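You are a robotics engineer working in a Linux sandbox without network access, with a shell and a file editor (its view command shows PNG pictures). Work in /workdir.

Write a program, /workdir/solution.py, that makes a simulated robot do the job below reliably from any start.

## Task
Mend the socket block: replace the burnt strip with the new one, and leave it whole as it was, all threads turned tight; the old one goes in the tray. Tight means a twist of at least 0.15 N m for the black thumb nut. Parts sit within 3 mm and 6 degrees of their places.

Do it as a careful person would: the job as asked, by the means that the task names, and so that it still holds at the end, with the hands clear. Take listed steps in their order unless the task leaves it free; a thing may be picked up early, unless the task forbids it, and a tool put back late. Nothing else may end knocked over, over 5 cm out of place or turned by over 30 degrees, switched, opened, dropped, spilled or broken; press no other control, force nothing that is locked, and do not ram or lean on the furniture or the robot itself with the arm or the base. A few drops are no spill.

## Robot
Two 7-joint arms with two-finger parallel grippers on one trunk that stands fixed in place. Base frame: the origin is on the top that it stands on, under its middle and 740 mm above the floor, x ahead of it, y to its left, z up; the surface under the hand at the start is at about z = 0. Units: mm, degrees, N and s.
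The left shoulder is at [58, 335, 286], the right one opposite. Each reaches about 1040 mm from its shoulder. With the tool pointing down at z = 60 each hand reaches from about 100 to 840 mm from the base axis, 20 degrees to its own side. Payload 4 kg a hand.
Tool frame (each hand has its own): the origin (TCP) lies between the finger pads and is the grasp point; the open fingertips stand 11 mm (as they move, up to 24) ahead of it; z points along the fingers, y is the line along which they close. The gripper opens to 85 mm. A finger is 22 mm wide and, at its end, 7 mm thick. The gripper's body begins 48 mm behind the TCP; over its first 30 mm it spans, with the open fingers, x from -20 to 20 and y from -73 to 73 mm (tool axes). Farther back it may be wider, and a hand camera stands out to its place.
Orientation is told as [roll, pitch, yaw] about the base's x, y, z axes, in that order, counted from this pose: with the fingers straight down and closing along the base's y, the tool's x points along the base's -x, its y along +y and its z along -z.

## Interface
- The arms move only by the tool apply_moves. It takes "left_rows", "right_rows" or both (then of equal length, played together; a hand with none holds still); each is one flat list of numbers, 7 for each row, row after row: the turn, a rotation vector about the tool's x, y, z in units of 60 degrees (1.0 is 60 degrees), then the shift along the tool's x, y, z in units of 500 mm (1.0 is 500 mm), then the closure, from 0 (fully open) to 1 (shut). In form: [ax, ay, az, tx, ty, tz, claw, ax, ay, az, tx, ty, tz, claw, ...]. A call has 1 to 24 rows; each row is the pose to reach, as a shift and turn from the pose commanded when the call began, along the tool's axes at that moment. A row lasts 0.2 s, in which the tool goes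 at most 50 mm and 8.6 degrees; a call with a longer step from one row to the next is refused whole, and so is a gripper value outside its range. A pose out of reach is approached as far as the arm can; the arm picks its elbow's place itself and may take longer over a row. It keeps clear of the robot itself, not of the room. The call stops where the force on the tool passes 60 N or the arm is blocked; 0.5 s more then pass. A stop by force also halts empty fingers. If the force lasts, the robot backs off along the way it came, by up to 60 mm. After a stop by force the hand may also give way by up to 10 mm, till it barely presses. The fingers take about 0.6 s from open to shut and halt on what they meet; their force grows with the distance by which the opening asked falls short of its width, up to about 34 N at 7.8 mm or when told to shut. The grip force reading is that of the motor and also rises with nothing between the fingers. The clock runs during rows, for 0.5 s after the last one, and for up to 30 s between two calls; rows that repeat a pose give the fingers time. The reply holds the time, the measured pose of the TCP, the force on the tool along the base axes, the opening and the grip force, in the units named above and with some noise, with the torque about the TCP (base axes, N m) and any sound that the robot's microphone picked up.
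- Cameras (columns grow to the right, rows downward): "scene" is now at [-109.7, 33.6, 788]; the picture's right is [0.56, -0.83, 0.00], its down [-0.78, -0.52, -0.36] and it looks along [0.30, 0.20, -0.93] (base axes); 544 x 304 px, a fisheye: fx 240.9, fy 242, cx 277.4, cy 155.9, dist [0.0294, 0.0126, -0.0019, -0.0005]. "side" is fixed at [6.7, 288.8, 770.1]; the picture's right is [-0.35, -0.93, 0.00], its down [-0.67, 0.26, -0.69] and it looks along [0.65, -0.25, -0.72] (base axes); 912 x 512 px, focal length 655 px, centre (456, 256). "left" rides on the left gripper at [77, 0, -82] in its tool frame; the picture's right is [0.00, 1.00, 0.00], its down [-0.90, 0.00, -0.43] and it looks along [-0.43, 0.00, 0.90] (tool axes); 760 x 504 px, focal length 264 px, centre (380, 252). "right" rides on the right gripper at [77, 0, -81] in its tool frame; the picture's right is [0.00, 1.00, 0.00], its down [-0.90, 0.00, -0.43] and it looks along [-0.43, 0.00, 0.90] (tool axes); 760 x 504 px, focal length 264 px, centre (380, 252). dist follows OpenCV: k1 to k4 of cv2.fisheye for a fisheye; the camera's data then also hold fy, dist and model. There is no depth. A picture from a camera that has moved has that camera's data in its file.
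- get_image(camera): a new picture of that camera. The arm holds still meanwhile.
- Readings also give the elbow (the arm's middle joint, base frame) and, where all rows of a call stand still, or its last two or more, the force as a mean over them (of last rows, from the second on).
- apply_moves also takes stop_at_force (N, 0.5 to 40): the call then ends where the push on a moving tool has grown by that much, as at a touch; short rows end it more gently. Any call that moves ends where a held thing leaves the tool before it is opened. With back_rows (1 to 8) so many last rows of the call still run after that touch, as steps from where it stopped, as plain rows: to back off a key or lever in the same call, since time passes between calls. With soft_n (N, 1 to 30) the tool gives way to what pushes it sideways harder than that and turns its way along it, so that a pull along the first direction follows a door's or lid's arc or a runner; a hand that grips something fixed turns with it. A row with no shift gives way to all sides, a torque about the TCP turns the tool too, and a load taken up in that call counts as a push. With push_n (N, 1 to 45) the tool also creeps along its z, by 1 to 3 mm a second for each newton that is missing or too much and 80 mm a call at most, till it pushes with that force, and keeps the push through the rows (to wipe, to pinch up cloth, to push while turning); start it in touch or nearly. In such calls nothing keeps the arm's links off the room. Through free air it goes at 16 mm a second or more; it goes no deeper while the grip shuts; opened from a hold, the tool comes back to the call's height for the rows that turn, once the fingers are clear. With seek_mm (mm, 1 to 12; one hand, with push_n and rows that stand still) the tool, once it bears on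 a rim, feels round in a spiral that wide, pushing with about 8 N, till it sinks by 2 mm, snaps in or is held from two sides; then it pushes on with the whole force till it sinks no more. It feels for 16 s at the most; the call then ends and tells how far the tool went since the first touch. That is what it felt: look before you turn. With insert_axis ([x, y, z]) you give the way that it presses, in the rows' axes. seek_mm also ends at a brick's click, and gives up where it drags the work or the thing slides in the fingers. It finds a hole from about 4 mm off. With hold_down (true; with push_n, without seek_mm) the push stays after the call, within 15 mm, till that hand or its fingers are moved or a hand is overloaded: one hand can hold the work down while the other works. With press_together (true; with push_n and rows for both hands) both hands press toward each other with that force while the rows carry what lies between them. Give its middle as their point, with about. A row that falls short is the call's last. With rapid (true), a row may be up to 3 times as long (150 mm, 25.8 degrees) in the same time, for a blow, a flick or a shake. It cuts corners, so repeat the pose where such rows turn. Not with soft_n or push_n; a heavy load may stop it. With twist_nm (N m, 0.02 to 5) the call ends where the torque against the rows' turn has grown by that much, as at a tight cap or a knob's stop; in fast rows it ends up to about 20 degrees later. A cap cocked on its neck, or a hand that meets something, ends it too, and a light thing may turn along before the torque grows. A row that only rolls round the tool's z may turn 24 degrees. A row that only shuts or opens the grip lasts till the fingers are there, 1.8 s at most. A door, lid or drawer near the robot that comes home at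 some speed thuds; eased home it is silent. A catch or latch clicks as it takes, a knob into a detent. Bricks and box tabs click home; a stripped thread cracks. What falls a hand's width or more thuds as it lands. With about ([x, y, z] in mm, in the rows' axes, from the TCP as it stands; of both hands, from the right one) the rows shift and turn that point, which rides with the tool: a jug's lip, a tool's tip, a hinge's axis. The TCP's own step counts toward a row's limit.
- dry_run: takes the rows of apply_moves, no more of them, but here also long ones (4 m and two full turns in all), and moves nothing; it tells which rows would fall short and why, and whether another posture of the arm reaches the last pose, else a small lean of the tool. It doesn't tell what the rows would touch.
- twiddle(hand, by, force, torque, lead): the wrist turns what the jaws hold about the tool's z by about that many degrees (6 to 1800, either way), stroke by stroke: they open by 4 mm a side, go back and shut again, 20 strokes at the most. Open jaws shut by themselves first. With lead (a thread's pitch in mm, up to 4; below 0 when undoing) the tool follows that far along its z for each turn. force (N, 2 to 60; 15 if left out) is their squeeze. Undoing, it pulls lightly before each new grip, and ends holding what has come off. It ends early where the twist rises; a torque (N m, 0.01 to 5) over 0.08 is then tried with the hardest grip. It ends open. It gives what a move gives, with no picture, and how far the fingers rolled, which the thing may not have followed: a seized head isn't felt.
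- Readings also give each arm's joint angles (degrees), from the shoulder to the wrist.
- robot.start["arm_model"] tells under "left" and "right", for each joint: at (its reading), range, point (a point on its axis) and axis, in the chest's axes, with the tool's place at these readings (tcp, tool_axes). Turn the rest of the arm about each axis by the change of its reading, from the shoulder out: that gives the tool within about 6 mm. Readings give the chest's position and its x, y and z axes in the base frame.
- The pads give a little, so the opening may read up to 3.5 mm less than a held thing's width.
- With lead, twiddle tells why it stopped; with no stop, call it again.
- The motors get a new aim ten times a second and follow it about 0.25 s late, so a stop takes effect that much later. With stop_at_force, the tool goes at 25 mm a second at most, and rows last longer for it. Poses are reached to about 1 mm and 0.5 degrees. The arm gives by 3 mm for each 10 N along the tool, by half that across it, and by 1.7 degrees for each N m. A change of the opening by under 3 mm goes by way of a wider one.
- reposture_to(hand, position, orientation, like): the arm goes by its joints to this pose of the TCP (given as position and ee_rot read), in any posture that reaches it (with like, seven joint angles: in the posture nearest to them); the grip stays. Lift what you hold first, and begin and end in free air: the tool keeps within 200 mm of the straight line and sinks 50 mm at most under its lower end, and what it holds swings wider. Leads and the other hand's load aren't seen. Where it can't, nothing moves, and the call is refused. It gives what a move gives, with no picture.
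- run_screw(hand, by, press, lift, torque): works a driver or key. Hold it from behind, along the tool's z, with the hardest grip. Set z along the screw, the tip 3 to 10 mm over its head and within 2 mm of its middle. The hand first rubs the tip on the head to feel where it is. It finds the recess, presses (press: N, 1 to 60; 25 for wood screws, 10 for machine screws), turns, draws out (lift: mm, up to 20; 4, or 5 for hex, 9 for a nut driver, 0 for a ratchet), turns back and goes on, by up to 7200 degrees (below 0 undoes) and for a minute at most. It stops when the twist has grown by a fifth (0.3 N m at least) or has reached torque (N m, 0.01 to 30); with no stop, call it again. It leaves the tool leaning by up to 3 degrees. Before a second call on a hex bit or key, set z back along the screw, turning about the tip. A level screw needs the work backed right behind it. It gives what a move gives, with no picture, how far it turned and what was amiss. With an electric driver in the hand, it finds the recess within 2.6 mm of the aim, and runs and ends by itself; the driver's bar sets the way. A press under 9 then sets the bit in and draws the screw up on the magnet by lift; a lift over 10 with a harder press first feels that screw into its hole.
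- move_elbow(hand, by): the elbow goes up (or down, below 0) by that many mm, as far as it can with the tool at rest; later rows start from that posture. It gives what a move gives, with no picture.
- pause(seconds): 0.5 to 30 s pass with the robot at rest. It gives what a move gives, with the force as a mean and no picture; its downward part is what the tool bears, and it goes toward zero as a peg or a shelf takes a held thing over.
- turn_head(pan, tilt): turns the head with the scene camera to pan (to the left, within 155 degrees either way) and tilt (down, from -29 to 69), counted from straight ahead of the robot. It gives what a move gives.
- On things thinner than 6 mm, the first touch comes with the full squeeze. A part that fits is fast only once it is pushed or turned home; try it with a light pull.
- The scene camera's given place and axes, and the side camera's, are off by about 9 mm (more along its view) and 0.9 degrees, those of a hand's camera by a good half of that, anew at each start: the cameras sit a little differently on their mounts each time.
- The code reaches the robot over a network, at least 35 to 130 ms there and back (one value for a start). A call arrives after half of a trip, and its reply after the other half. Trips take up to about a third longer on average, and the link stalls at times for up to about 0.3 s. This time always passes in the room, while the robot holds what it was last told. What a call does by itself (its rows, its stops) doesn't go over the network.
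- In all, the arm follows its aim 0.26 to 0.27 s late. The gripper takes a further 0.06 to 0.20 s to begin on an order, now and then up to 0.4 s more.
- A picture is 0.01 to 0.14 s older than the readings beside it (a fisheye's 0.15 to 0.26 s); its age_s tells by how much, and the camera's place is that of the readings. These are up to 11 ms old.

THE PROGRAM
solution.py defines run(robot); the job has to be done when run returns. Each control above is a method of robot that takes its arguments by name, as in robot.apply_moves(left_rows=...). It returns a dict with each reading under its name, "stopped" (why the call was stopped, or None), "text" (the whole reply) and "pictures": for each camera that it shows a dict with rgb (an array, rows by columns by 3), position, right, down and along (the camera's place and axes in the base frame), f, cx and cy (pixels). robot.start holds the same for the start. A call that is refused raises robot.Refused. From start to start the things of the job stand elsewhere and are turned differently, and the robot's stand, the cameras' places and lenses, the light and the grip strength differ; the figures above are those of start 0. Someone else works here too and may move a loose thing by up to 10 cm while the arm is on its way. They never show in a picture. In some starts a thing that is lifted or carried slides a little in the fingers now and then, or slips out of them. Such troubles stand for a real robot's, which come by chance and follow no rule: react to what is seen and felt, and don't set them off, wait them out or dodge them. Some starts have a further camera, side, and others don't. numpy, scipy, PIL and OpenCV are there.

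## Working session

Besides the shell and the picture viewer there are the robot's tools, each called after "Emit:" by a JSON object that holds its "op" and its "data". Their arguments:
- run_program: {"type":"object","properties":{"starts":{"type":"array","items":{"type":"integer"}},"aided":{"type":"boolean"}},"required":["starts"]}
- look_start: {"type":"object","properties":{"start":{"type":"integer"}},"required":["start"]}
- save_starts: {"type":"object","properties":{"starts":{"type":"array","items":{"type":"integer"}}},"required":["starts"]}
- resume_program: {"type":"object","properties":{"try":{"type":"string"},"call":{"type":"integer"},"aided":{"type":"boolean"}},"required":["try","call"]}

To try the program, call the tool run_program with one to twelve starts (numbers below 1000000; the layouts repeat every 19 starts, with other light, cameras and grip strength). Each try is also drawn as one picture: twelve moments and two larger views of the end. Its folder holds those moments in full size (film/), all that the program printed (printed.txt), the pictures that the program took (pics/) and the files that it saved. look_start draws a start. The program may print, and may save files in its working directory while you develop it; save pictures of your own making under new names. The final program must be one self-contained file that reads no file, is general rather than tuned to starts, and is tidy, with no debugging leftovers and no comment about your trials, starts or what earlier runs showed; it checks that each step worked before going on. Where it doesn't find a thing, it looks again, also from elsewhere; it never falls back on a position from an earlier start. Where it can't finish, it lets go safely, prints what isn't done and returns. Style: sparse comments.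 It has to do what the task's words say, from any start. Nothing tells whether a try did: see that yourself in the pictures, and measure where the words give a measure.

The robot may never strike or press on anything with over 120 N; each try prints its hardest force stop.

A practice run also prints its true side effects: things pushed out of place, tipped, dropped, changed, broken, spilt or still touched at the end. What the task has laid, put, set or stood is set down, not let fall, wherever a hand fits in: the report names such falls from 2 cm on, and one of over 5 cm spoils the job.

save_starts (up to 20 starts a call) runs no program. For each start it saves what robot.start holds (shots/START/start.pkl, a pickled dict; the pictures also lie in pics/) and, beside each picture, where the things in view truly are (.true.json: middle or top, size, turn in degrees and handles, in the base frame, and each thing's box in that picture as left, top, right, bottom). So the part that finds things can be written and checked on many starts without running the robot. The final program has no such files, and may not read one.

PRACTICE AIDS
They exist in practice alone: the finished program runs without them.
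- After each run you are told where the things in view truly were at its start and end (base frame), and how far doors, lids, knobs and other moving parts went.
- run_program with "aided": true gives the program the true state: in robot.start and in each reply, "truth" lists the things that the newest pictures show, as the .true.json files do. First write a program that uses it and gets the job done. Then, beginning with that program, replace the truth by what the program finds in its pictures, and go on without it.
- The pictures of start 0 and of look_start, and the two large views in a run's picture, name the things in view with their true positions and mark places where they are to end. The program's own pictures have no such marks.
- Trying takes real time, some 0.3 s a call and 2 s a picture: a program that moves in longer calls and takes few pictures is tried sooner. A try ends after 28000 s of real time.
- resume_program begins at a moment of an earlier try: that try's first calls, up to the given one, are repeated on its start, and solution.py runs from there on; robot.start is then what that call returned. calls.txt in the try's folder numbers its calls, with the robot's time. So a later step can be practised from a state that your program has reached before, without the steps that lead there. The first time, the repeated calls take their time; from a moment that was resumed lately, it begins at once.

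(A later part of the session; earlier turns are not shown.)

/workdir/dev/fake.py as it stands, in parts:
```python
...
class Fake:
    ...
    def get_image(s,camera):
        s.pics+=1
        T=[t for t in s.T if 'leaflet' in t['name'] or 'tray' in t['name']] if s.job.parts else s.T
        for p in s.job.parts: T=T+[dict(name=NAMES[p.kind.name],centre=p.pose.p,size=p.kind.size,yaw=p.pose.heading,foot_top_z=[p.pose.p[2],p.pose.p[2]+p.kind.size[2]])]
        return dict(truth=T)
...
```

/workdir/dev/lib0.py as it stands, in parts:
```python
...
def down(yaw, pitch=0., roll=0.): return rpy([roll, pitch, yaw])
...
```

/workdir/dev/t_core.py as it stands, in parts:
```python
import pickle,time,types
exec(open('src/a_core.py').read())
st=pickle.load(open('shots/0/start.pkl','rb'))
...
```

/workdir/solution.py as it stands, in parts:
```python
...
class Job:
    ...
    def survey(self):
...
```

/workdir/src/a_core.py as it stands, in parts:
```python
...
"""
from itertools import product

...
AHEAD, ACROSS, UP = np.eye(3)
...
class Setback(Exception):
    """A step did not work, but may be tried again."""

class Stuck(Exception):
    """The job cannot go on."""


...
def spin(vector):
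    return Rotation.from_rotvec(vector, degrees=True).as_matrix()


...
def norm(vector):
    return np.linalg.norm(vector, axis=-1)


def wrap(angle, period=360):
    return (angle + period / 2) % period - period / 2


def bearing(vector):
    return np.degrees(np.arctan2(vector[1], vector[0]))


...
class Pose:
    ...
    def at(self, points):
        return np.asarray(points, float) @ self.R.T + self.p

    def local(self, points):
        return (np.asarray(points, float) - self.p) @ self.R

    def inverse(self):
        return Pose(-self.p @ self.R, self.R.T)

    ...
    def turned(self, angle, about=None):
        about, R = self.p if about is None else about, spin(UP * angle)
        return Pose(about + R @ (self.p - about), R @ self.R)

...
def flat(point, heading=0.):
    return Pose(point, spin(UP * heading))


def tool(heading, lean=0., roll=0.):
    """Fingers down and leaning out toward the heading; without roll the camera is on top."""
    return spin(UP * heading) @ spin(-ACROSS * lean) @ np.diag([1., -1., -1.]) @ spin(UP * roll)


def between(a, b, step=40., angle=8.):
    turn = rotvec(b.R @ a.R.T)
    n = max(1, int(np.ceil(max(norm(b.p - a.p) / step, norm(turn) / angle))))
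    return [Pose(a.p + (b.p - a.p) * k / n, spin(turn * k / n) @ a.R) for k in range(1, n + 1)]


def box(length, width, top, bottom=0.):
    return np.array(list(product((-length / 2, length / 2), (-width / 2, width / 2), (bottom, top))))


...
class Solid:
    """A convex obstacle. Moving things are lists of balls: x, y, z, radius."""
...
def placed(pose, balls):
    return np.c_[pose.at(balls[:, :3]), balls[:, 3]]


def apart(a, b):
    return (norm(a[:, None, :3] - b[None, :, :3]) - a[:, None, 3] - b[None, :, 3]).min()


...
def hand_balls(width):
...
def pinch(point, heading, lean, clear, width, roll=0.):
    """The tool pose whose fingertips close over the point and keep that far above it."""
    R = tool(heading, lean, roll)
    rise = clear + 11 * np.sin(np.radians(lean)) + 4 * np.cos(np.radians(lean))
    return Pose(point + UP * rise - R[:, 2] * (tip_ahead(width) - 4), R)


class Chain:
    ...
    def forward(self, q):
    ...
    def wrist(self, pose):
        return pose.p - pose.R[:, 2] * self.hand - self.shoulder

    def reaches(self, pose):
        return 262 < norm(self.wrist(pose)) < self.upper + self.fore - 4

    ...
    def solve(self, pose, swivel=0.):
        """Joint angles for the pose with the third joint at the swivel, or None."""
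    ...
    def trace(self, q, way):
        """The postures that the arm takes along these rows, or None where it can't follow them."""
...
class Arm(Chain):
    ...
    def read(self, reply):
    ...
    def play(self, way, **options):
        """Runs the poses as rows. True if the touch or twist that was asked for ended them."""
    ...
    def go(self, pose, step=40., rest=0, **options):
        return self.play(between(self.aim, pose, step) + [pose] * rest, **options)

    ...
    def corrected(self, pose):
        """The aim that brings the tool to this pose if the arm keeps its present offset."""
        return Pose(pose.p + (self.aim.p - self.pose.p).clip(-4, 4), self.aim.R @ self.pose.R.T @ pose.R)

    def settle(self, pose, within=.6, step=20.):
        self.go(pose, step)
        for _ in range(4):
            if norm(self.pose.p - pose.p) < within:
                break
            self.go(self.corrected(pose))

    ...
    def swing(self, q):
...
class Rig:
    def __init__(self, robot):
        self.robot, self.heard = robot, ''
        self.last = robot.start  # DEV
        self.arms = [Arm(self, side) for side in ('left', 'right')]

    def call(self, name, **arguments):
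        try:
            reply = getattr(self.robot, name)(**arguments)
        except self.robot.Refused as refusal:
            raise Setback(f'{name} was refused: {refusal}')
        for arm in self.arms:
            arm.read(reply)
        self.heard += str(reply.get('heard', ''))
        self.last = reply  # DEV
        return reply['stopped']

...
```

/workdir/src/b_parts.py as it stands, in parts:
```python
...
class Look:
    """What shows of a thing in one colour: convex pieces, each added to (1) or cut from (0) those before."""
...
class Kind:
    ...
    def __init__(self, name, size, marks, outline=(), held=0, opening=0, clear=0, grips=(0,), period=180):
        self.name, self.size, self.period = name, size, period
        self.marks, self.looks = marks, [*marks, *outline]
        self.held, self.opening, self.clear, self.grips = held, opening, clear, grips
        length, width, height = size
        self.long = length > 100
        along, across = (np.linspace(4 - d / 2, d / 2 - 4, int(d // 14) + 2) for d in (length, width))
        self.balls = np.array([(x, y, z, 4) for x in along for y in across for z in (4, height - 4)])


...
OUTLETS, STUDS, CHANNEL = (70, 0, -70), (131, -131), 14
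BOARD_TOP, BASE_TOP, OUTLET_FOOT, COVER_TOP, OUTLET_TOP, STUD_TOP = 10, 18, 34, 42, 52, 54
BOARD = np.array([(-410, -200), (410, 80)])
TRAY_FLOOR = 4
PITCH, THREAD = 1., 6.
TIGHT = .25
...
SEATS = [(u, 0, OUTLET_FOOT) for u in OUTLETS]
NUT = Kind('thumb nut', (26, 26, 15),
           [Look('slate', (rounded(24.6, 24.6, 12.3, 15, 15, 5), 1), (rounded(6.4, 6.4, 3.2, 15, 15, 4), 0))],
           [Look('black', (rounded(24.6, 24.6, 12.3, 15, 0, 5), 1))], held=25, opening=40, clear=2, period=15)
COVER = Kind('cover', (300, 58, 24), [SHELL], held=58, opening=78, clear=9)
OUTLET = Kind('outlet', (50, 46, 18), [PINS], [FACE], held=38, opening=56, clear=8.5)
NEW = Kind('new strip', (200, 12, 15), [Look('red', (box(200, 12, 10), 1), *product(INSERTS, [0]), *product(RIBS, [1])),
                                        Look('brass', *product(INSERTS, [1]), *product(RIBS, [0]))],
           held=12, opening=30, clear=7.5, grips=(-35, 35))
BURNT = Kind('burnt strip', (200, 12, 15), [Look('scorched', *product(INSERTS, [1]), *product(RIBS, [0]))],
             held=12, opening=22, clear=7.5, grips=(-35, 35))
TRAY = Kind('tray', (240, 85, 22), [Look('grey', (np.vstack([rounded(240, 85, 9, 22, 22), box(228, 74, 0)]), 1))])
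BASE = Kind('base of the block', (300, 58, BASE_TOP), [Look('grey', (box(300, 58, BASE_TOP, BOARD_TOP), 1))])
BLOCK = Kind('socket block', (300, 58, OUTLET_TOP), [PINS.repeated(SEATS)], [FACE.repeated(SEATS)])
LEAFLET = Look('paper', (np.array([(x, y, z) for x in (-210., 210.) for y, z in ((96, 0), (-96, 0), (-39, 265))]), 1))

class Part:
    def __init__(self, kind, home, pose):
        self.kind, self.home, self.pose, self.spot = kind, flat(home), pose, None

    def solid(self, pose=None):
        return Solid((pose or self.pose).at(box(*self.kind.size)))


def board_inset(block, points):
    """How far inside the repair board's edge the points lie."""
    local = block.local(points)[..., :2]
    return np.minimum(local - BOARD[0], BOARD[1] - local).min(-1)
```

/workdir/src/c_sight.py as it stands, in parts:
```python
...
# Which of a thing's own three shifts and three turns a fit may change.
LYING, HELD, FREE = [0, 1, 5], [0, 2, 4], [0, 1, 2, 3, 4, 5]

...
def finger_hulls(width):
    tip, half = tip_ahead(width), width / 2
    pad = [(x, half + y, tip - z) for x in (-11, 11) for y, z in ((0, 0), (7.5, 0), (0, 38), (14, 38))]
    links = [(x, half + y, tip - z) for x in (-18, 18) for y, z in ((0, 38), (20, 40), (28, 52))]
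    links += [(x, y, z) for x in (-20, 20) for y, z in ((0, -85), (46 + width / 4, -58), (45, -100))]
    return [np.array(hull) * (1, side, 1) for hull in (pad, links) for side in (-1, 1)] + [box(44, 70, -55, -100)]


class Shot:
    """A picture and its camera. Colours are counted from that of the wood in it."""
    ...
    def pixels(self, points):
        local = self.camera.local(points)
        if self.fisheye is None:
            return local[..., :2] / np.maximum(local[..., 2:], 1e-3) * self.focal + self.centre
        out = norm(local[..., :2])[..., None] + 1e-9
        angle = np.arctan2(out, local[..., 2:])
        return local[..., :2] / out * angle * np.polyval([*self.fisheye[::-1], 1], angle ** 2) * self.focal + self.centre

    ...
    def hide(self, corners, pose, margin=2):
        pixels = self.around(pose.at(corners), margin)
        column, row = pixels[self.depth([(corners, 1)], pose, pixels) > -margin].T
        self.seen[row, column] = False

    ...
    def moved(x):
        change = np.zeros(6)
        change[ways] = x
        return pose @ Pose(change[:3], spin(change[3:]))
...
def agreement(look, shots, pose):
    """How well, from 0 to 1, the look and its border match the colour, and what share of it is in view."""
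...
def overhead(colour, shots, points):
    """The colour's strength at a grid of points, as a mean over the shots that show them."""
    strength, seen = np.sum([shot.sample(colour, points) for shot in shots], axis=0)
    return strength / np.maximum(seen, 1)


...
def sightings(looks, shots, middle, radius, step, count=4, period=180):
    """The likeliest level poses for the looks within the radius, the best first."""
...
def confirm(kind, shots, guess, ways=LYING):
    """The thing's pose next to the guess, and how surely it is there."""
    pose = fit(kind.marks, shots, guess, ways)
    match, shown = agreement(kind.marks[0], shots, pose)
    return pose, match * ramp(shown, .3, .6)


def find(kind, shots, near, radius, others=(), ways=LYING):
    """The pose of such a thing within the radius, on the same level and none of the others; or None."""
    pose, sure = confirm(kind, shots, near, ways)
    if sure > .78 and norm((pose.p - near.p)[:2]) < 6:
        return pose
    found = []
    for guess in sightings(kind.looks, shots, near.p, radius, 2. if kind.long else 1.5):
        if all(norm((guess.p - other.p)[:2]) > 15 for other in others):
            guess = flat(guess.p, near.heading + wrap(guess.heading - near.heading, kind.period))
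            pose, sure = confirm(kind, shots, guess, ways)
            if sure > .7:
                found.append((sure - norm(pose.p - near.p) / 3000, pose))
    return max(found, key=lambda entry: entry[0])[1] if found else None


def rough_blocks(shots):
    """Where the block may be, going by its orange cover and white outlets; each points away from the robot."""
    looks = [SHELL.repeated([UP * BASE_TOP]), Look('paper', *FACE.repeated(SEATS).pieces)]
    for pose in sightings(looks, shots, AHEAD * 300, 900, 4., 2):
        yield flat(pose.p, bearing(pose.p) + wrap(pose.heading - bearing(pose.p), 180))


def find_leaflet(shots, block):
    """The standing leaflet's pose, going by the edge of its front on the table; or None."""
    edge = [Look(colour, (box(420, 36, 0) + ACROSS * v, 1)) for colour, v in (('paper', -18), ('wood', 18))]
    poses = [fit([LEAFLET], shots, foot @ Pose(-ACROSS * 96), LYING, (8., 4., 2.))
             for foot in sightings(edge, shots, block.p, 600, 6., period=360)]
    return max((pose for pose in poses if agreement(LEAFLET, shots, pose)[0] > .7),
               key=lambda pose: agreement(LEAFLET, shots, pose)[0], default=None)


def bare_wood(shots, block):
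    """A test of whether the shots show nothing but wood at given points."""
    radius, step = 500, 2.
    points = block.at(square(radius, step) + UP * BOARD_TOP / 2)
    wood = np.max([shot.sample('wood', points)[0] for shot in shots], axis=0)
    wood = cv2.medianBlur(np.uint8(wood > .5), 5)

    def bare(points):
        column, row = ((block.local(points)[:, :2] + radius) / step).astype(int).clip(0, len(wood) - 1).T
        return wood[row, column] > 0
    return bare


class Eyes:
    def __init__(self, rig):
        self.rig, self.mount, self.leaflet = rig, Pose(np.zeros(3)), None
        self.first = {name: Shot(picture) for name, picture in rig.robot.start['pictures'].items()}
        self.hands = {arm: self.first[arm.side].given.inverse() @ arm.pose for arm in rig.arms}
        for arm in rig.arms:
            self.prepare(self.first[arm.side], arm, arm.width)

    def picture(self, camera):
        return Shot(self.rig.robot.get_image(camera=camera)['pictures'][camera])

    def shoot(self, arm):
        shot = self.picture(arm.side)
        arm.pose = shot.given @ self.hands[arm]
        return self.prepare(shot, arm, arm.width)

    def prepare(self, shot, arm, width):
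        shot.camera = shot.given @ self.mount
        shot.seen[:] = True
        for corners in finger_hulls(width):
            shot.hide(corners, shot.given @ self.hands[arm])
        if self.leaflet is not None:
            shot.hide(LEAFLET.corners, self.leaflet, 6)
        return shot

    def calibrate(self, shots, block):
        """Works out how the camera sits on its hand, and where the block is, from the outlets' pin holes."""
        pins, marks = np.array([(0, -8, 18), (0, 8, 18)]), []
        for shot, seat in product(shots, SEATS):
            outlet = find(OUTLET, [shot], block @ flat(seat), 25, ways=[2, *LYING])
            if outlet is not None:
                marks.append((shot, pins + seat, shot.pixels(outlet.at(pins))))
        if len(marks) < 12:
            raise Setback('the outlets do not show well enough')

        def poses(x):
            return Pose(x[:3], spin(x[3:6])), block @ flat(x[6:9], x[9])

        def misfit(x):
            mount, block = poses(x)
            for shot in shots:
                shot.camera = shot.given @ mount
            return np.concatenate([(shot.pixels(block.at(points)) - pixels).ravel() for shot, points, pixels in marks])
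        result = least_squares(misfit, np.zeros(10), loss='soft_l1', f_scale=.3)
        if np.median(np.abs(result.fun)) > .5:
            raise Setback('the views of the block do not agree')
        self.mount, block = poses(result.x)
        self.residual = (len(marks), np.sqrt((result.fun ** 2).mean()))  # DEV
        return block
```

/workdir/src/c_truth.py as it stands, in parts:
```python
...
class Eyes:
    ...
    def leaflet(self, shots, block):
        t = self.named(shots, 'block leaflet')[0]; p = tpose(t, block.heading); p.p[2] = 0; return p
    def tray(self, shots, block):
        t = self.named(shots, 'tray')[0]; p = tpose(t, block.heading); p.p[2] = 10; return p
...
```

```bash
cd /workdir && cp src/d_job.py dev/d_job_truth.py && python3 - <<'EOF'
p='src/c_sight.py'; s=open(p).read()
old=s[s.index('def find_leaflet('):s.index('def bare_wood(')]
new='''def find_leaflet(shots, block):
    """The standing leaflet's pose, going by the edge of its front on the table; or None."""
    edge = [Look(colour, (box(420, 36, 0) + ACROSS * v, 1)) for colour, v in (('paper', -18), ('wood', 18))]
    found = []
    for foot in sightings(edge, shots, block.p, 600, 6., period=360):
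        pose = fit([LEAFLET], shots, foot @ Pose(-ACROSS * 96), LYING, (8., 4., 2.))
        if overhead('wood', shots, pose.at([[(-230, 70, 0), (230, 70, 0)]])).max() > .4:
            found.append((agreement(LEAFLET, shots, pose)[0], pose))
    sure, pose = max(found, key=lambda entry: entry[0], default=(0, None))
    return pose if sure > .7 else None


'''
s=s.replace(old,new)
s=s.replace("LYING, HELD, FREE = [0, 1, 5], [0, 2, 4], [0, 1, 2, 3, 4, 5]","LYING, LEVELLED, TILTED, HELD = [0, 1, 5], [0, 1, 2, 5], [0, 1, 2, 4, 5], [0, 2, 4]")
old=s[s.index('class Eyes:'):]
new='''class Eyes:
    def __init__(self, rig):
        self.rig, self.leaflet = rig, None
        self.first = {name: Shot(picture) for name, picture in rig.robot.start['pictures'].items()}
        self.hands = {arm: self.first[arm.side].given.inverse() @ arm.pose for arm in rig.arms}
        self.mounts = {arm: Pose(np.zeros(3)) for arm in rig.arms}
        for arm in rig.arms:
            self.prepare(self.first[arm.side], arm)

    def picture(self, camera):
        return Shot(self.rig.robot.get_image(camera=camera)['pictures'][camera])

    def shoot(self, arm):
        shot = self.picture(arm.side)
        arm.pose = shot.given @ self.hands[arm]
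        return self.prepare(shot, arm)

    def prepare(self, shot, arm):
        shot.camera = shot.given @ self.mounts[arm]
        for corners in finger_hulls(arm.width):
            shot.hide(corners, shot.given @ self.hands[arm])
        if self.leaflet is not None:
            shot.hide(LEAFLET.corners, self.leaflet, 6)
        return shot

    def calibrate(self, arm, shots, block):
        """Works out how the camera sits on its hand, and where the block is, from the outlets' pin holes."""
        pins, marks = np.array([(0, -8, 18), (0, 8, 18)]), []
        for shot, seat in product(shots, SEATS):
            outlet = find(OUTLET, [shot], block @ flat(seat), 25, ways=LEVELLED)
            if outlet is not None:
                marks.append((shot, pins + seat, shot.pixels(outlet.at(pins))))
        if len(marks) < 10:
            raise Setback('the outlets do not show well enough')

        def misfit(x):
            for shot in shots:
                shot.camera = shot.given @ Pose(x[:3], spin(x[3:6]))
            pose = block @ flat(x[6:9], x[9])
            return np.concatenate([(shot.pixels(pose.at(points)) - pixels).ravel() for shot, points, pixels in marks])
        x = least_squares(misfit, np.zeros(10), loss='soft_l1', f_scale=.3).x
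        if np.median(np.abs(misfit(x))) > .5:
            raise Setback('the views of the block do not agree')
        self.mounts[arm] = Pose(x[:3], spin(x[3:6]))
        return block @ flat(x[6:9], x[9])


'''
s=s.replace(old,new)
open(p,'w').write(s)

p='src/b_parts.py'; s=open(p).read()
old=s[s.index('class Part:'):s.index('def board_inset')]
new='''class Part:
    """A thing with its place in the block's frame, its pose as last known and a spot to put it down on."""

    def __init__(self, kind, *home):
        self.kind, self.home = kind, flat(home)
        self.pose = self.spot = None
        self.steady = False

    def solid(self, pose=None):
        return Solid((pose or self.pose).at(box(*self.kind.size)))


'''
s=s.replace(old,new)
open(p,'w').write(s)

p='src/a_core.py'; s=open(p).read()
s=s.replace("        self.last = robot.start  # DEV\n","").replace("        self.last = reply  # DEV\n","")
s=s.replace("from itertools import product","from itertools import chain, product")
open(p,'w').write(s.rstrip('\n')+'\n\n\n')
EOF
cat > src/d_job.py <<'EOF'
# ---------------------------------------------------------------- moving about

class Mover:
    def __init__(self, robot):
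        self.rig = Rig(robot)
        self.worker, self.helper = self.rig.arms
        self.solids = {'table': Solid(box(6000, 6000, 0, -100), 0)}
        self.parts, self.load, self.block, self.wall = [], None, None, None

    def obstacles(self, without=()):
        return ([solid for name, solid in self.solids.items() if name not in without]
                + [part.solid() for part in self.parts if part.pose and part not in (*without, self.load)])

    def gap(self, arm, q, solids, load=None):
        balls = arm.balls(q, arm.opening if load is None else arm.width)
        if load is not None:
            balls = np.vstack([balls, placed(arm.forward(q)[0], load)])
        other = self.rig.other(arm)
        gaps = [solid.gap(balls) for solid in solids] + [apart(balls, other.balls(other.q, other.width)) - 8]
        return -1e3 if arm is self.helper and self.wall.gap(balls) < 0 else min(gaps)

    def passes(self, arm, postures, solids, load=None, margin=6., ends=()):
        """Whether the arm keeps the margin all along, or as much of it as it has at the given ends."""
        if not postures:
            return False
        margin = min([margin] + [self.gap(arm, postures[end], solids) - 1.5 for end in ends])
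        return all(self.gap(arm, q, solids, load) >= margin for q in postures)

    def posture(self, arm, pose, solids=None, margin=0.):
        solids = self.obstacles() if solids is None else solids
        for swivel in (0, -20, 20, -40, 40):
            q = arm.solve(pose, swivel)
            if q is not None and self.gap(arm, q, solids) >= margin:
                return q
        return None

    def travel(self, arm, pose, goal=None):
        """Takes the empty hand to a pose in free air: in straight lines if it can, else by its joints."""
        solids = self.obstacles()
        goal = self.posture(arm, pose, solids) if goal is None else goal
        if goal is None:
            raise Setback(f'the {arm.side} arm has no room for a pose')

        def raised(start, height):
            return start.moved(UP * max(0, height - start.p[2]))
        for stops in ([pose], [raised(arm.aim, 120), raised(pose, 120), pose]):
            way = [step for a, b in zip([arm.aim] + stops, stops) for step in between(a, b, 15, 6)]
            postures = arm.trace(arm.q, [arm.aim] + way)
            if postures and np.abs(postures[-1] - goal).max() < 40 and self.passes(arm, postures, solids, ends=(0, -1)):
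                for stop in stops:
                    if norm(stop.p - arm.aim.p) > 1 or stop is pose:
                        arm.go(stop)
                return
        for vias, back, out in product(([], [self.resting(arm, goal)]), (0, 60, 130), (0, 60, 130)):
            leave, arrive = self.drawn_back(arm, arm.aim, out), self.drawn_back(arm, pose, back)
            first = arm.trace(arm.q, [arm.aim] + between(arm.aim, leave, 15))
            last = arm.trace(goal, [pose] + between(pose, arrive, 15))
            if not all(self.passes(arm, leg, solids, ends=(0,)) for leg in (first, last)):
                continue
            stops = [first[-1], *vias, last[-1]]
            path = [q for a, b in zip(stops, stops[1:]) for q in np.linspace(a, b, 2 + int(np.abs(b - a).max() / 2))]
            if self.passes(arm, path, solids, margin=20):
                if out:
                    arm.go(leave)
                for q in stops[1:]:
                    arm.swing(q)
                arm.go(pose, 25)
                return
        raise Setback(f'the {arm.side} arm has no clear way')

    @staticmethod
    def drawn_back(arm, pose, by):
        outward = arm.wrist(pose) * (1, 1, 0)
        return pose.moved(UP * by - outward / norm(outward) * np.clip(norm(outward) - 660, 0, by / 3))

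    def resting(self, arm, q):
        """A folded posture, high up and turned a little inward of the block's line."""
        inward = -np.sign(self.block.local(arm.shoulder)[1] - self.block.local(self.rig.other(arm).shoulder)[1])
        turn = (self.block.heading + 12 * inward) * arm.axes[0, 2]
        return np.array([turn, 4, 0, 70, 0, 106, np.clip(q[6], -140, 140)])

    def rest(self, arm):
        q = self.resting(arm, arm.q)
        if np.abs(arm.q - q).max() > 3:
            self.travel(arm, arm.forward(q)[0], q)

    def back_off(self, arm, by=45.):
        for way in (UP * by, UP * by * .7 - arm.aim.R[:, 2] * by, -arm.aim.R[:, 2] * by):
            if arm.trace(arm.q, between(arm.aim, arm.aim.moved(way), 10)):
                break
        arm.shift(way, 20)


# ---------------------------------------------------------------- keeping track of the things

class Finder(Mover):
    def __init__(self, robot):
        super().__init__(robot)
        self.eyes = Eyes(self.rig)
        self.nuts = [Part(NUT, u, 0, COVER_TOP) for u in STUDS]
        self.outlets = [Part(OUTLET, *seat) for seat in SEATS]
        self.cover = Part(COVER, 0, 0, BASE_TOP)
        self.burnt, self.new = (Part(kind, 0, CHANNEL, BASE_TOP) for kind in (BURNT, NEW))
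        self.tray = Part(TRAY, 0, 0, 0)
        self.parts = [*self.nuts, *self.outlets, self.cover, self.burnt, self.new, self.tray]
        self.candidates = (guess for shots in self.glimpses() for guess in rough_blocks(shots))
        self.survey, self.bare = [], None

    def glimpses(self):
        yield list(self.eyes.first.values())
        for pan in (0, 45, -45):
            self.rig.call('turn_head', pan=pan, tilt=55)
            yield [self.eyes.picture('scene'), *map(self.eyes.shoot, self.rig.arms)]

    def share_work(self):
        self.worker, self.helper = sorted(self.rig.arms, key=lambda arm: norm(arm.shoulder - self.block.p))
        # The room beyond the helper's shoulder is unknown, so that arm stays on this side of it.
        outer = self.block.local(self.helper.shoulder)[1]
        self.wall = Solid(self.block.at(box(6000, 200, 2000) + ACROSS * (outer + np.sign(outer) * 175)), 0)
        self.wall.margin = min(0, self.wall.gap(self.helper.balls(self.helper.q, 85)) - 5)
        self.helper.shift(UP * max(0, 400 - self.helper.pose.p[2]))
        self.rest(self.helper)

    def find_block(self):
        self.block = next(self.candidates, None)
        if self.block is None:
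            raise Stuck('the socket block does not show')
        self.solids['unseen'] = Solid(self.block.at(box(900, 900, 80)))
        self.share_work()

        def glance(place, heading, lean):
            self.travel(self.worker, self.block @ Pose(place, tool(heading, lean)))
            return self.eyes.shoot(self.worker)
        wide = [glance((-150, 40, 260), 0, 20), glance((20, 30, 230), -10, 35)]
        block = find(BLOCK, wide[1:], self.block, 100, ways=LEVELLED)
        if block is None:
            raise Setback('the socket block is not where it seemed to be')
        self.block = flat(block.p * (1, 1, 0), block.heading)
        close = [glance(*view) for view in (((-10, 0, 120), 0, 20), ((0, 20, 110), -80, 0),
                                            ((-20, 0, 110), 0, 0), ((0, -20, 110), 80, 0))]
        self.survey = wide + close
        self.move_block(self.eyes.calibrate(self.worker, self.survey[1:], self.block))
        wide[0].camera = wide[0].given @ self.eyes.mounts[self.worker]
        for part in (*self.nuts, *self.outlets, self.cover, self.burnt):
            part.pose, part.steady = self.block @ part.home, True

    def look_round(self):
        self.eyes.leaflet = leaflet = find_leaflet(self.survey, self.block)
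        if leaflet:
            self.solids['leaflet'] = Solid(leaflet.at(LEAFLET.corners), 8)
            for shot in self.survey:
                shot.hide(LEAFLET.corners, leaflet, 6)
        else:
            self.solids['leaflet'] = Solid(self.block.at(box(600, 200, 265) + ACROSS * (BOARD[0, 1] - 140)))
        self.solids.pop('unseen', None)
        self.bare = bare_wood(self.survey, self.block)
        self.search(self.tray, self.block.at((BOARD[0, 0] / 2, BOARD[:, 1].mean(), 0)))
        self.search(self.new, self.block.at((BOARD[1, 0] / 2, BOARD[:, 1].mean(), 0)), self.survey[1::-1])

    def move_block(self, block):
        """Takes note of the block's pose; what sits on it goes along."""
        for part in self.parts:
            if part.pose and self.on_block(part):
                part.pose = block @ self.block.inverse() @ part.pose
        self.block = block

        def solid(corners, u=0., v=0., margin=1.5):
            return Solid(block.at(corners + (u, v, 0)), margin)
        self.solids.update(board=solid(box(*(BOARD[1] - BOARD[0]), BOARD_TOP), *BOARD.mean(0), 0),
                           cleats=solid(box(320, 76, 16)), base=solid(box(300, 56, 37)),
                           cord=solid(box(150, 90, 28), -135, 35))
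        self.solids.update({f'stud {u}': solid(box(18, 18, STUD_TOP), u) for u in STUDS})

    def on_block(self, part):
        u, v, z = self.block.local(part.pose.p)
        return abs(u) < 150 and abs(v) < 29 and z > BASE_TOP - 4

    def at_home(self, part):
        off = (self.block @ part.home).inverse() @ part.pose
        return norm(off.p[:2]) < 3 and abs(off.p[2]) < 2.5 and abs(wrap(off.heading, part.kind.period)) < 8

    def check_block(self):
        kind = BLOCK if all(map(self.at_home, self.outlets)) else BASE
        for distance in (240, 320, 240):
            shot = self.view(self.block.at(UP * BASE_TOP), distance, self.block.heading, (17, 35, 0))
            block = find(kind, [shot], self.block, 150)
            if block is not None:
                shift = norm(block.p - self.block.p)
                self.move_block(block)
                if shift < 15 and distance < 300:
                    return
        raise Setback(f'the {kind.name} does not show well')

    def view(self, point, distance, heading=None, leans=(0, 17, 35, 50, 65), aside=0):
        """Takes a picture from where the worker's camera sees the point clear of the fingers; None if it can't."""
        arm = self.worker
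        if arm.opening < 85:
            arm.grip(85.)
        azimuth = arm.azimuth(point)
        headings = [azimuth, azimuth - 30, azimuth + 30] if heading is None else [heading, azimuth]
        for back, heading, lean, side in product((distance, distance + 70), headings, leans, {aside, -aside}):
            R = tool(heading, lean)
            ray = R @ spin(-ACROSS * (17 if distance < 200 else 24)) @ UP
            pose = Pose(point - ray * back - R @ (77, side, -82), R)
            q = self.posture(arm, pose, margin=15)
            if q is not None:
                self.travel(arm, pose, q)
                return self.eyes.shoot(arm)
        raise Blind('there is no place to look from')

    def look_at(self, kind, pose, aside=0):
        top, turn = pose.at(UP * kind.size[2]), wrap(pose.heading - self.block.heading, 180)
        if not kind.long:
            return self.view(top, 165, self.block.heading, aside=aside)
        return self.view(top, 240, self.block.heading + turn * (abs(turn) < 40), (17, 35, 50, 65, 0), aside)

    def others(self, part):
        return [other.pose for other in self.parts if other.kind is part.kind and other is not part]

    def study(self, part, guess):
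        """Looks for the part next to the guess from two sides, which tell its height too. True if it is there."""
        kind = part.kind
        ways = TILTED if kind.long else LEVELLED
        shots = [self.look_at(kind, guess)]
        pose = find(kind, shots, guess, 60, self.others(part), ways)
        if pose is None:
            return False
        if norm((pose.p - guess.p)[:2]) > 30:
            shots = [self.look_at(kind, pose)]
        shots.append(self.look_at(kind, pose, 60))
        pose, sure = confirm(kind, shots, pose, ways)
        if sure < .68 or not -6 < pose.p[2] < 70:
            return False
        for level in self.block.p[2] + np.array([0, BOARD_TOP]):
            if pose.tilt < 1.5 and abs(pose.p[2] - level) < 2.5:
                pose = confirm(kind, shots, flat((*pose.p[:2], level), pose.heading))[0]
        part.pose, part.steady = pose, True
        return True

    def search(self, part, near, shots=()):
        """Looks for the part in the given shots, then in new ones, ever farther from the point."""
        kind, near = part.kind, near * (1, 1, 0)
        places = sorted(self.block.at(list(product((-260, 0, 260), (-110, 140), [0]))), key=lambda p: norm(p - near))
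        for source in (*shots, near, *places):
            with suppress(Blind):
                shot = source if isinstance(source, Shot) else self.view(source, 300)
                middle = shot.camera.p * (1, 1, 0) + UP * BOARD_TOP
                for guess in sightings(kind.looks, [shot], middle, 450, kind.step):
                    pose, sure = confirm(kind, [shot], guess, LEVELLED)
                    if (sure > .55 and abs(pose.p[2] - 20) < 45
                            and all(norm((pose.p - other.p)[:2]) > 15 for other in self.others(part))
                            and self.study(part, pose)):
                        return
        raise Setback(f'the {kind.name} does not show anywhere')

    def confirmed(self, part, shot, within):
        """The part's pose in the shot if it is that near to where it should be; else None."""
        pose, sure = confirm(part.kind, [shot], part.pose)
        corners = box(*part.kind.size) if part.kind is not NUT else np.zeros((1, 3))
        return pose if sure > .65 and norm(pose.at(corners) - part.pose.at(corners)).max() < within else None

    def locate(self, part):
        pose = part.steady and self.confirmed(part, self.look_at(part.kind, part.pose), 5)
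        if pose:
            part.pose = pose
        elif not self.study(part, part.pose):
            self.search(part, part.pose.p)


# ---------------------------------------------------------------- taking and putting

class Handler(Finder):
    def __init__(self, robot):
        super().__init__(robot)
        self.carrier = self.held = self.holding = None

    def floor(self, points):
        """The height of the one bare, level surface under all these points, or None."""
        inset = board_inset(self.block, points)
        if not self.bare(points).all():
            return None
        return BOARD_TOP if inset.min() > 4 else 0. if inset.max() < -4 else None

    def choose_spot(self, part):
        kind = part.kind
        lean = self.plan_strokes(part)[0] if kind is NUT else 0
        taken = self.obstacles(('table', 'board', part))
        taken += [other.solid(other.spot) for other in self.parts if other.spot and other is not part]
        length, width = kind.size[0] + 24, max(kind.size[1] + 24, kind.opening + 30)
        room = np.array([(x, y, 8, 4) for x in np.linspace(-length / 2, length / 2, int(length // 10) + 1)
                         for y in np.linspace(-width / 2, width / 2, int(width // 10) + 1)])
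        side = np.sign(self.block.local(self.worker.shoulder)[1])

        def cost(place):
            return norm(place - part.home.p[:2]) + 150 * (place[1] * side < 80)
        for u, v in sorted(product(range(-300, 301, 10), range(-300, 301, 10)), key=cost):
            spot = self.block @ flat((u, v, 0))
            z = self.floor(spot.at(room[:, :3]))
            if z is None:
                continue
            spot = spot.moved(UP * z)
            reach = norm(self.worker.wrist(pinch(spot.p, self.usual_heading(kind, spot.p), lean, 20, kind.held)))
            if 290 < reach < 715 and all(solid.gap(placed(spot, room)) > 0 for solid in taken):
                part.spot = spot
                return
        raise Setback(f'there is no room to put down the {kind.name}')

    def parked(self, part):
        return norm(part.pose.p - part.spot.p) < 12

    def usual_heading(self, kind, point):
        return self.worker.azimuth(point) if kind is NUT else self.block.heading

    def tool_for(self, kind, held, target, heading=None):
        """The tool pose that brings the held part to the target, by the symmetry nearest to the heading."""
        pose = target @ held.inverse()
        turn = wrap((self.usual_heading(kind, target.p) if heading is None else heading) - facing(pose))
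        return pose.turned(turn - wrap(turn, kind.period), target.p)

    def choose_grip(self, part, pose, target, leans=(0, 12), slack=0.):
        kind, arm = part.kind, self.worker
        seated = norm(pose.p - self.block.at(part.home.p)) < 8
        solids = [] if seated else self.obstacles((part,))
        usual = self.usual_heading(kind, pose.p)
        headings = [usual + off for off in (0, -30, 30, -60, 60, 90)] if kind is NUT else \
            sorted((pose.heading, pose.heading + 180), key=lambda h: abs(wrap(h - usual)))
        for lean, heading in product(leans, headings):
            for point in sorted(pose.at(np.outer(kind.grips, AHEAD)), key=lambda p: norm(p - arm.shoulder)):
                grip = pinch(point, heading, lean, kind.clear, kind.held)
                there = self.tool_for(kind, grip.inverse() @ pose, target)
                outward = arm.wrist(grip) / norm(arm.wrist(grip)) * slack
                if (abs(wrap(heading - arm.azimuth(point))) < 125
                        and all(solid.gap(placed(grip, hand_balls(kind.opening))) > 0 for solid in solids)
                        and all(arm.solve(end.moved(UP * up)) is not None
                                for end in (grip.moved(outward), there) for up in (0, 45))):
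                    return grip, point
        return None

    def reach_for(self, arm, part, grip, opening, away=UP * 45, goal=None):
        arm.opening = opening
        self.travel(arm, grip.moved(away), goal)
        arm.settle(grip.moved(away * .4), 1.)
        if not self.confirmed(part, self.eyes.shoot(arm), 5 if arm is self.worker else 15):
            part.steady = False
            raise Setback(f'the {part.kind.name} is no longer where it was')
        if arm.go(arm.corrected(grip), 5, stop_at_force=8):
            part.steady = False
            raise Setback('the fingers met something on their way down')
        if norm(arm.pose.p - grip.p) > 1:
            arm.go(arm.corrected(grip))

    def close_on(self, arm, part, point):
        arm.grip(0.)
        part.steady = False
        if abs(arm.width - part.kind.held) > 4:
            raise Setback(f'the fingers did not close on the {part.kind.name}')
        # The pads square the part up and centre it.
        across = arm.pose.R[:, 1]
        pose = part.pose.turned(wrap(facing(arm.pose) - part.pose.heading, part.kind.period), point)
        pose = pose.moved(across * (across @ (arm.pose.p - pose.p)))
        self.carrier, self.load, self.held = arm, part, arm.pose.inverse() @ pose

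    def take(self, part, target, leans=(0, 12)):
        choice = self.choose_grip(part, part.pose, target, leans)
        if choice is None:
            raise Setback(f'the hand can not get at the {part.kind.name}')
        self.reach_for(self.worker, part, choice[0], part.kind.opening)
        self.close_on(self.worker, part, choice[1])

    def lowest_way(self, arm, q, start, end, load, solids):
        """The corners of the lowest level way that clears everything, with the part in hand."""
        bottoms = [placed(pose, load)[:, 2].min() - 4 for pose in (start, end)]
        aside = self.block.R[:, 1] * (self.block.R[:, 1] @ (end.p - start.p))
        for height in np.arange(max(bottoms) + 8, 100, 4):
            a, b = (pose.moved(UP * (height - bottom)) for pose, bottom in zip((start, end), bottoms))
            for corners in ([a, b], [a, a.moved(aside), b], [a, b.moved(-aside), b]):
                level = [a] + [pose for leg in zip(corners, corners[1:]) for pose in between(*leg, 12, 4)]
                if any(solid.gap(placed(pose, load)) < 4 for pose in level for solid in solids):
                    continue
                rise = between(start, a, 15)
                postures = arm.trace(q, rise + level + between(b, end, 15))
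                if (postures and np.abs(np.diff(postures, axis=0)).max() < 9
                        and self.passes(arm, postures[len(rise):len(rise) + len(level)], solids, load, 3)):
                    return corners
        return None

    def carry(self, arm, end):
        """Lifts the held part and carries it low, to above where the tool pose puts it; gives that pose anew."""
        target = end @ self.held
        way = self.lowest_way(arm, arm.q, arm.pose, end, placed(self.held, self.load.kind.balls), self.obstacles())
        if way is None:
            raise Setback(f'there is no way to carry the {self.load.kind.name}')
        arm.go(arm.corrected(way[0]), 8, rest=2)
        if arm.force[2] < -3:
            raise Setback(f'the {self.load.kind.name} does not come free')
        for corner in way[1:]:
            self.still_held(arm)
            arm.go(corner, 25)
        self.still_held(arm)
        self.check_hold(arm)
        return target @ self.held.inverse()

    def still_held(self, arm):
        if abs(arm.width - self.load.kind.held) > 4:
            raise Setback(f'the {self.load.kind.name} slipped out of the fingers')

    def check_hold(self, arm):
        """Looks whether the part has slid in the fingers."""
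        shot = self.eyes.shoot(arm)

    def let_go(self, arm):
        part, self.load = self.load, None
        part.pose = arm.pose @ self.held
        arm.grip(min(part.kind.opening, 22) if part.kind is NEW and self.on_block(part) else part.kind.opening)
        self.back_off(arm)

    def touch_down(self, arm, end, beyond, force):
        """Lowers the tool till it touches, slowly at the last; gives its height above the end pose."""
        if arm.pose.p[2] < end.p[2] + 14 or not arm.go(arm.corrected(end.moved(UP * 10)), 5, stop_at_force=force):
            arm.go(arm.corrected(end.moved(-UP * beyond)), 2, stop_at_force=force)
        self.still_held(arm)
        return arm.pose.p[2] - end.p[2]

    def set_down(self, arm, end):
        part, end = self.load, self.carry(arm, end)
        height = self.touch_down(arm, end, 10, 3)
        if abs(height) > 8:
            self.solids[f'doubt {len(self.solids)}'], part.spot = part.solid(end @ self.held), None
            raise Setback(f'the {part.kind.name} did not come down on a bare place')
        self.let_go(arm)

    def park(self, part):
        if part.spot is None:
            self.choose_spot(part)
        self.set_down(self.worker, self.tool_for(part.kind, self.held, part.spot))
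        part.pose = flat((*part.pose.p[:2], part.spot.p[2]), part.pose.heading)
        part.steady = True

    def lower_into_place(self, end, mouth, force):
        """Lines the held part up over its place, which it meets at the height of the mouth, and feels it in."""
        arm, kind = self.worker, self.load.kind
        ring = [radius * spin(UP * angle) @ self.block.R[:, 1] for radius in (1, 2) for angle in (0, 180, 90, 270)]
        for offset in (0, *ring):
            aim = end.moved(offset)
            above = aim.moved(UP * (mouth + 2.5))
            if arm.pose.p[2] > above.p[2] + 4:
                arm.settle(Pose((*aim.p[:2], arm.pose.p[2]), aim.R), .8)
                if arm.go(arm.corrected(above), 4, stop_at_force=force):
                    raise Setback(f'the {kind.name} met something above its place')
            arm.settle(above, .35, 4)
            arm.go(arm.corrected(aim.moved(-UP * 4)), 2, stop_at_force=force)
            if not kind.long and arm.pose.p[2] > end.p[2] + 1.5:
                arm.play([arm.aim] * 3, seek_mm=3, push_n=10, insert_axis=(-UP @ arm.aim.R).tolist())
                arm.aim = arm.pose
            self.still_held(arm)
            if arm.pose.p[2] < end.p[2] + 1.5:
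                return
            if not kind.long:
                break
        raise Setback(f'the {kind.name} does not go into its place')

    def hold_pose(self, u, heading, lean):
        z, width = (STUD_TOP - 11, 6) if u in STUDS else (OUTLET_TOP, 0)
        point = self.block.at((u + (0 if u in STUDS else -2), 0, z))
        return pinch(point, self.block.heading + heading, lean, 0, width, 180)

    def plan_hold(self, u, outlet):
        """The helper's pose and posture on the block that leave the worker the most room."""
        worker, helper = self.worker, self.helper
        grip = pinch(outlet.pose.p, self.block.heading, 0, OUTLET.clear, OUTLET.held)
        there = self.tool_for(OUTLET, grip.inverse() @ outlet.pose, outlet.spot)
        postures = [worker.solve(pose) for pose in (grip, grip.moved(UP * 45), there.moved(UP * 45), there)]
        balls = np.vstack([worker.balls(q, OUTLET.opening) for q in postures if q is not None])
        solids = [self.solids['table'], self.solids['leaflet'], self.tray.solid()]
        options = []
        for heading, lean, swivel in product((-20, -10, 0, 10, 20), (30, 38), (-30, -15, 0, 15, 30)):
            pose = self.hold_pose(u, heading, lean)
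            q = helper.solve(pose, swivel)
            if q is not None and helper.solve(pose.moved(UP * 30), swivel) is not None:
                own = helper.balls(q, 20)
                room = min(apart(own[:25], balls), 60) + min(apart(own, balls), 30)
                if min(solid.gap(own) for solid in solids) > 10 and self.wall.gap(own) > 0:
                    options.append((room - .05 * abs(swivel) - .05 * abs(heading), heading, lean, swivel))
        if not options:
            raise Stuck('the other hand can not hold the block down')
        _, heading, lean, swivel = max(options)
        return self.hold_pose(u, heading, lean), swivel

    def hold_block(self, u, outlet):
        """The helper holds the block down, on an outlet or by a stud."""
        arm = self.helper
        pose, swivel = self.plan_hold(u, outlet)
        arm.grip(20. if u in STUDS else 0.)
        above = pose.moved(UP * 30)
        self.travel(arm, above, arm.solve(above, swivel))
        arm.settle(pose.moved(UP * 14), 1.)
        self.holding = u
        if u in STUDS:
            arm.go(arm.corrected(pose), 4, stop_at_force=5)
            arm.grip(0.)
            if not 2 < arm.width < 10:
                raise Setback('the other hand missed the stud')
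        elif not arm.go(arm.corrected(pose.moved(-UP * 5)), 3, stop_at_force=3):
            raise Setback('the other hand did not find the block')
        arm.play([arm.aim] * 4, push_n=12, hold_down=True, insert_axis=(-UP @ arm.aim.R).tolist())
        arm.aim = arm.pose

    def release_block(self):
        if self.holding is not None:
            if self.holding in STUDS:
                self.helper.grip(20.)
            self.holding = None
            self.helper.shift(UP * 30 - self.helper.aim.R[:, 2] * 10, 15)

    def recover(self):
        """Frees both hands: what is held goes to its spot if it can, else straight down."""
        part, arm = self.load, self.carrier
        if part and arm is self.worker:
            with suppress(Setback):
                self.still_held(arm)
                self.park(part)
        if self.load:
            with suppress(Setback):
                self.still_held(arm)
                arm.shift(-UP * 100, 3, stop_at_force=3)
            self.let_go(arm)
            part.pose = flat((*part.pose.p[:2], min(part.pose.p[2], BOARD_TOP + 30 * self.on_block(part))),
                             part.pose.heading)
        self.release_block()
        for arm in self.rig.arms:
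            if arm.pose.p[2] < 100:
                arm.grip(min(85, max(arm.opening, arm.width + 10)))
                self.back_off(arm)
        self.rest(self.helper)


# ---------------------------------------------------------------- the job

class Job(Handler):
    def far_grips(self, strip):
        """Leaning pinches of the strip, the plainest first; a skew one swings it round as the fingers shut."""
        solids, things = self.obstacles((self.new,)), self.obstacles(('table', 'board', self.new))
        options = []
        for arm, along, way, skew, lean in product(self.rig.arms, range(-84, 85, 12), (0, 180), range(-50, 51, 10),
                                                   (0, 20, 35, 45, 53, 60, 66)):
            point, heading = strip.at(AHEAD * along), strip.heading + way + skew
            astray = abs(wrap(heading - arm.azimuth(point)))
            if astray < 70 and abs(along) + 18 / np.cos(np.radians(skew)) + abs(skew) / 8 < 104:
                stretch = max(0, norm(arm.wrist(pinch(point, heading, lean, 3, NEW.held))) - 700)
                cost = abs(skew) + .7 * lean + .2 * abs(along) + .3 * astray + .7 * stretch + 35 * (arm is self.helper)
                options.append((cost, arm, point, heading, lean, skew))
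        for _, arm, point, heading, lean, skew in sorted(options, key=lambda option: option[0]):
            opening = min(80, 34 + 40 * np.tan(np.radians(abs(skew))))
            for clear in (3, 7):
                grip = pinch(point, heading, lean, clear, NEW.held)
                if arm.reaches(grip) and all(solid.gap(placed(grip, hand_balls(width))) > 0
                                             for width in (opening, NEW.held) for solid in solids):
                    swept = np.vstack([placed(strip.turned(angle, point), NEW.balls + (0, 0, 0, -2))
                                       for angle in np.linspace(0, skew, 6)[1:]])
                    if all(solid.gap(swept) > 0 for solid in things if skew):
                        yield arm, grip, point, opening, strip.turned(skew, point)
                    break

    def stages(self):
        """Places on the board for the strip; those from which it can be fitted cost least."""
        solids, home = self.obstacles(('table', 'board', self.new)), self.block @ self.new.home
        away = norm(self.new.pose.p - self.worker.shoulder)
        stages = []
        for u, v, heading in product(range(-120, 321, 40), range(-170, 61, 20), range(-90, 90, 15)):
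            pose = self.block @ flat((u, v, BOARD_TOP), heading)
            balls = placed(pose, NEW.balls)
            if board_inset(self.block, balls[:, :3]).min() < 10 or min(solid.gap(balls) for solid in solids) < 18:
                continue
            distance = norm(pose.p - self.worker.shoulder)
            if self.choose_grip(self.new, pose, home, (0,), 12):
                stages.append((.3 * abs(heading), pose))
            elif self.choose_grip(self.new, pose, home, slack=12):
                stages.append((50 + .3 * abs(heading), pose))
            elif distance < away - 60:
                stages.append((distance, pose))
        return stages

    def plan_fetch(self):
        solids, things = self.obstacles((self.new,)), self.obstacles(('table', 'board', self.new))
        stages, plans = self.stages(), []
        for count, (arm, grip, point, opening, strip) in enumerate(self.far_grips(self.new.pose)):
            if count > 80 or len(plans) > 5:
                break
            away = UP * 35 - grip.R[:, 2] * 20
            start = self.posture(arm, grip.moved(away), solids, 4)
            descent = start is not None and arm.trace(start, between(grip.moved(away), grip, 10))
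            if not descent or self.gap(arm, descent[-1], solids) < 0:
                continue
            held = grip.inverse() @ strip
            load, ends = placed(held, NEW.balls), []
            for cost, stage in stages:
                end = self.tool_for(NEW, held, stage, facing(grip))
                turn = abs(wrap(stage.heading - strip.heading, 180))
                ends.append((cost + .3 * norm(end.p - grip.p) + .5 * turn, end))
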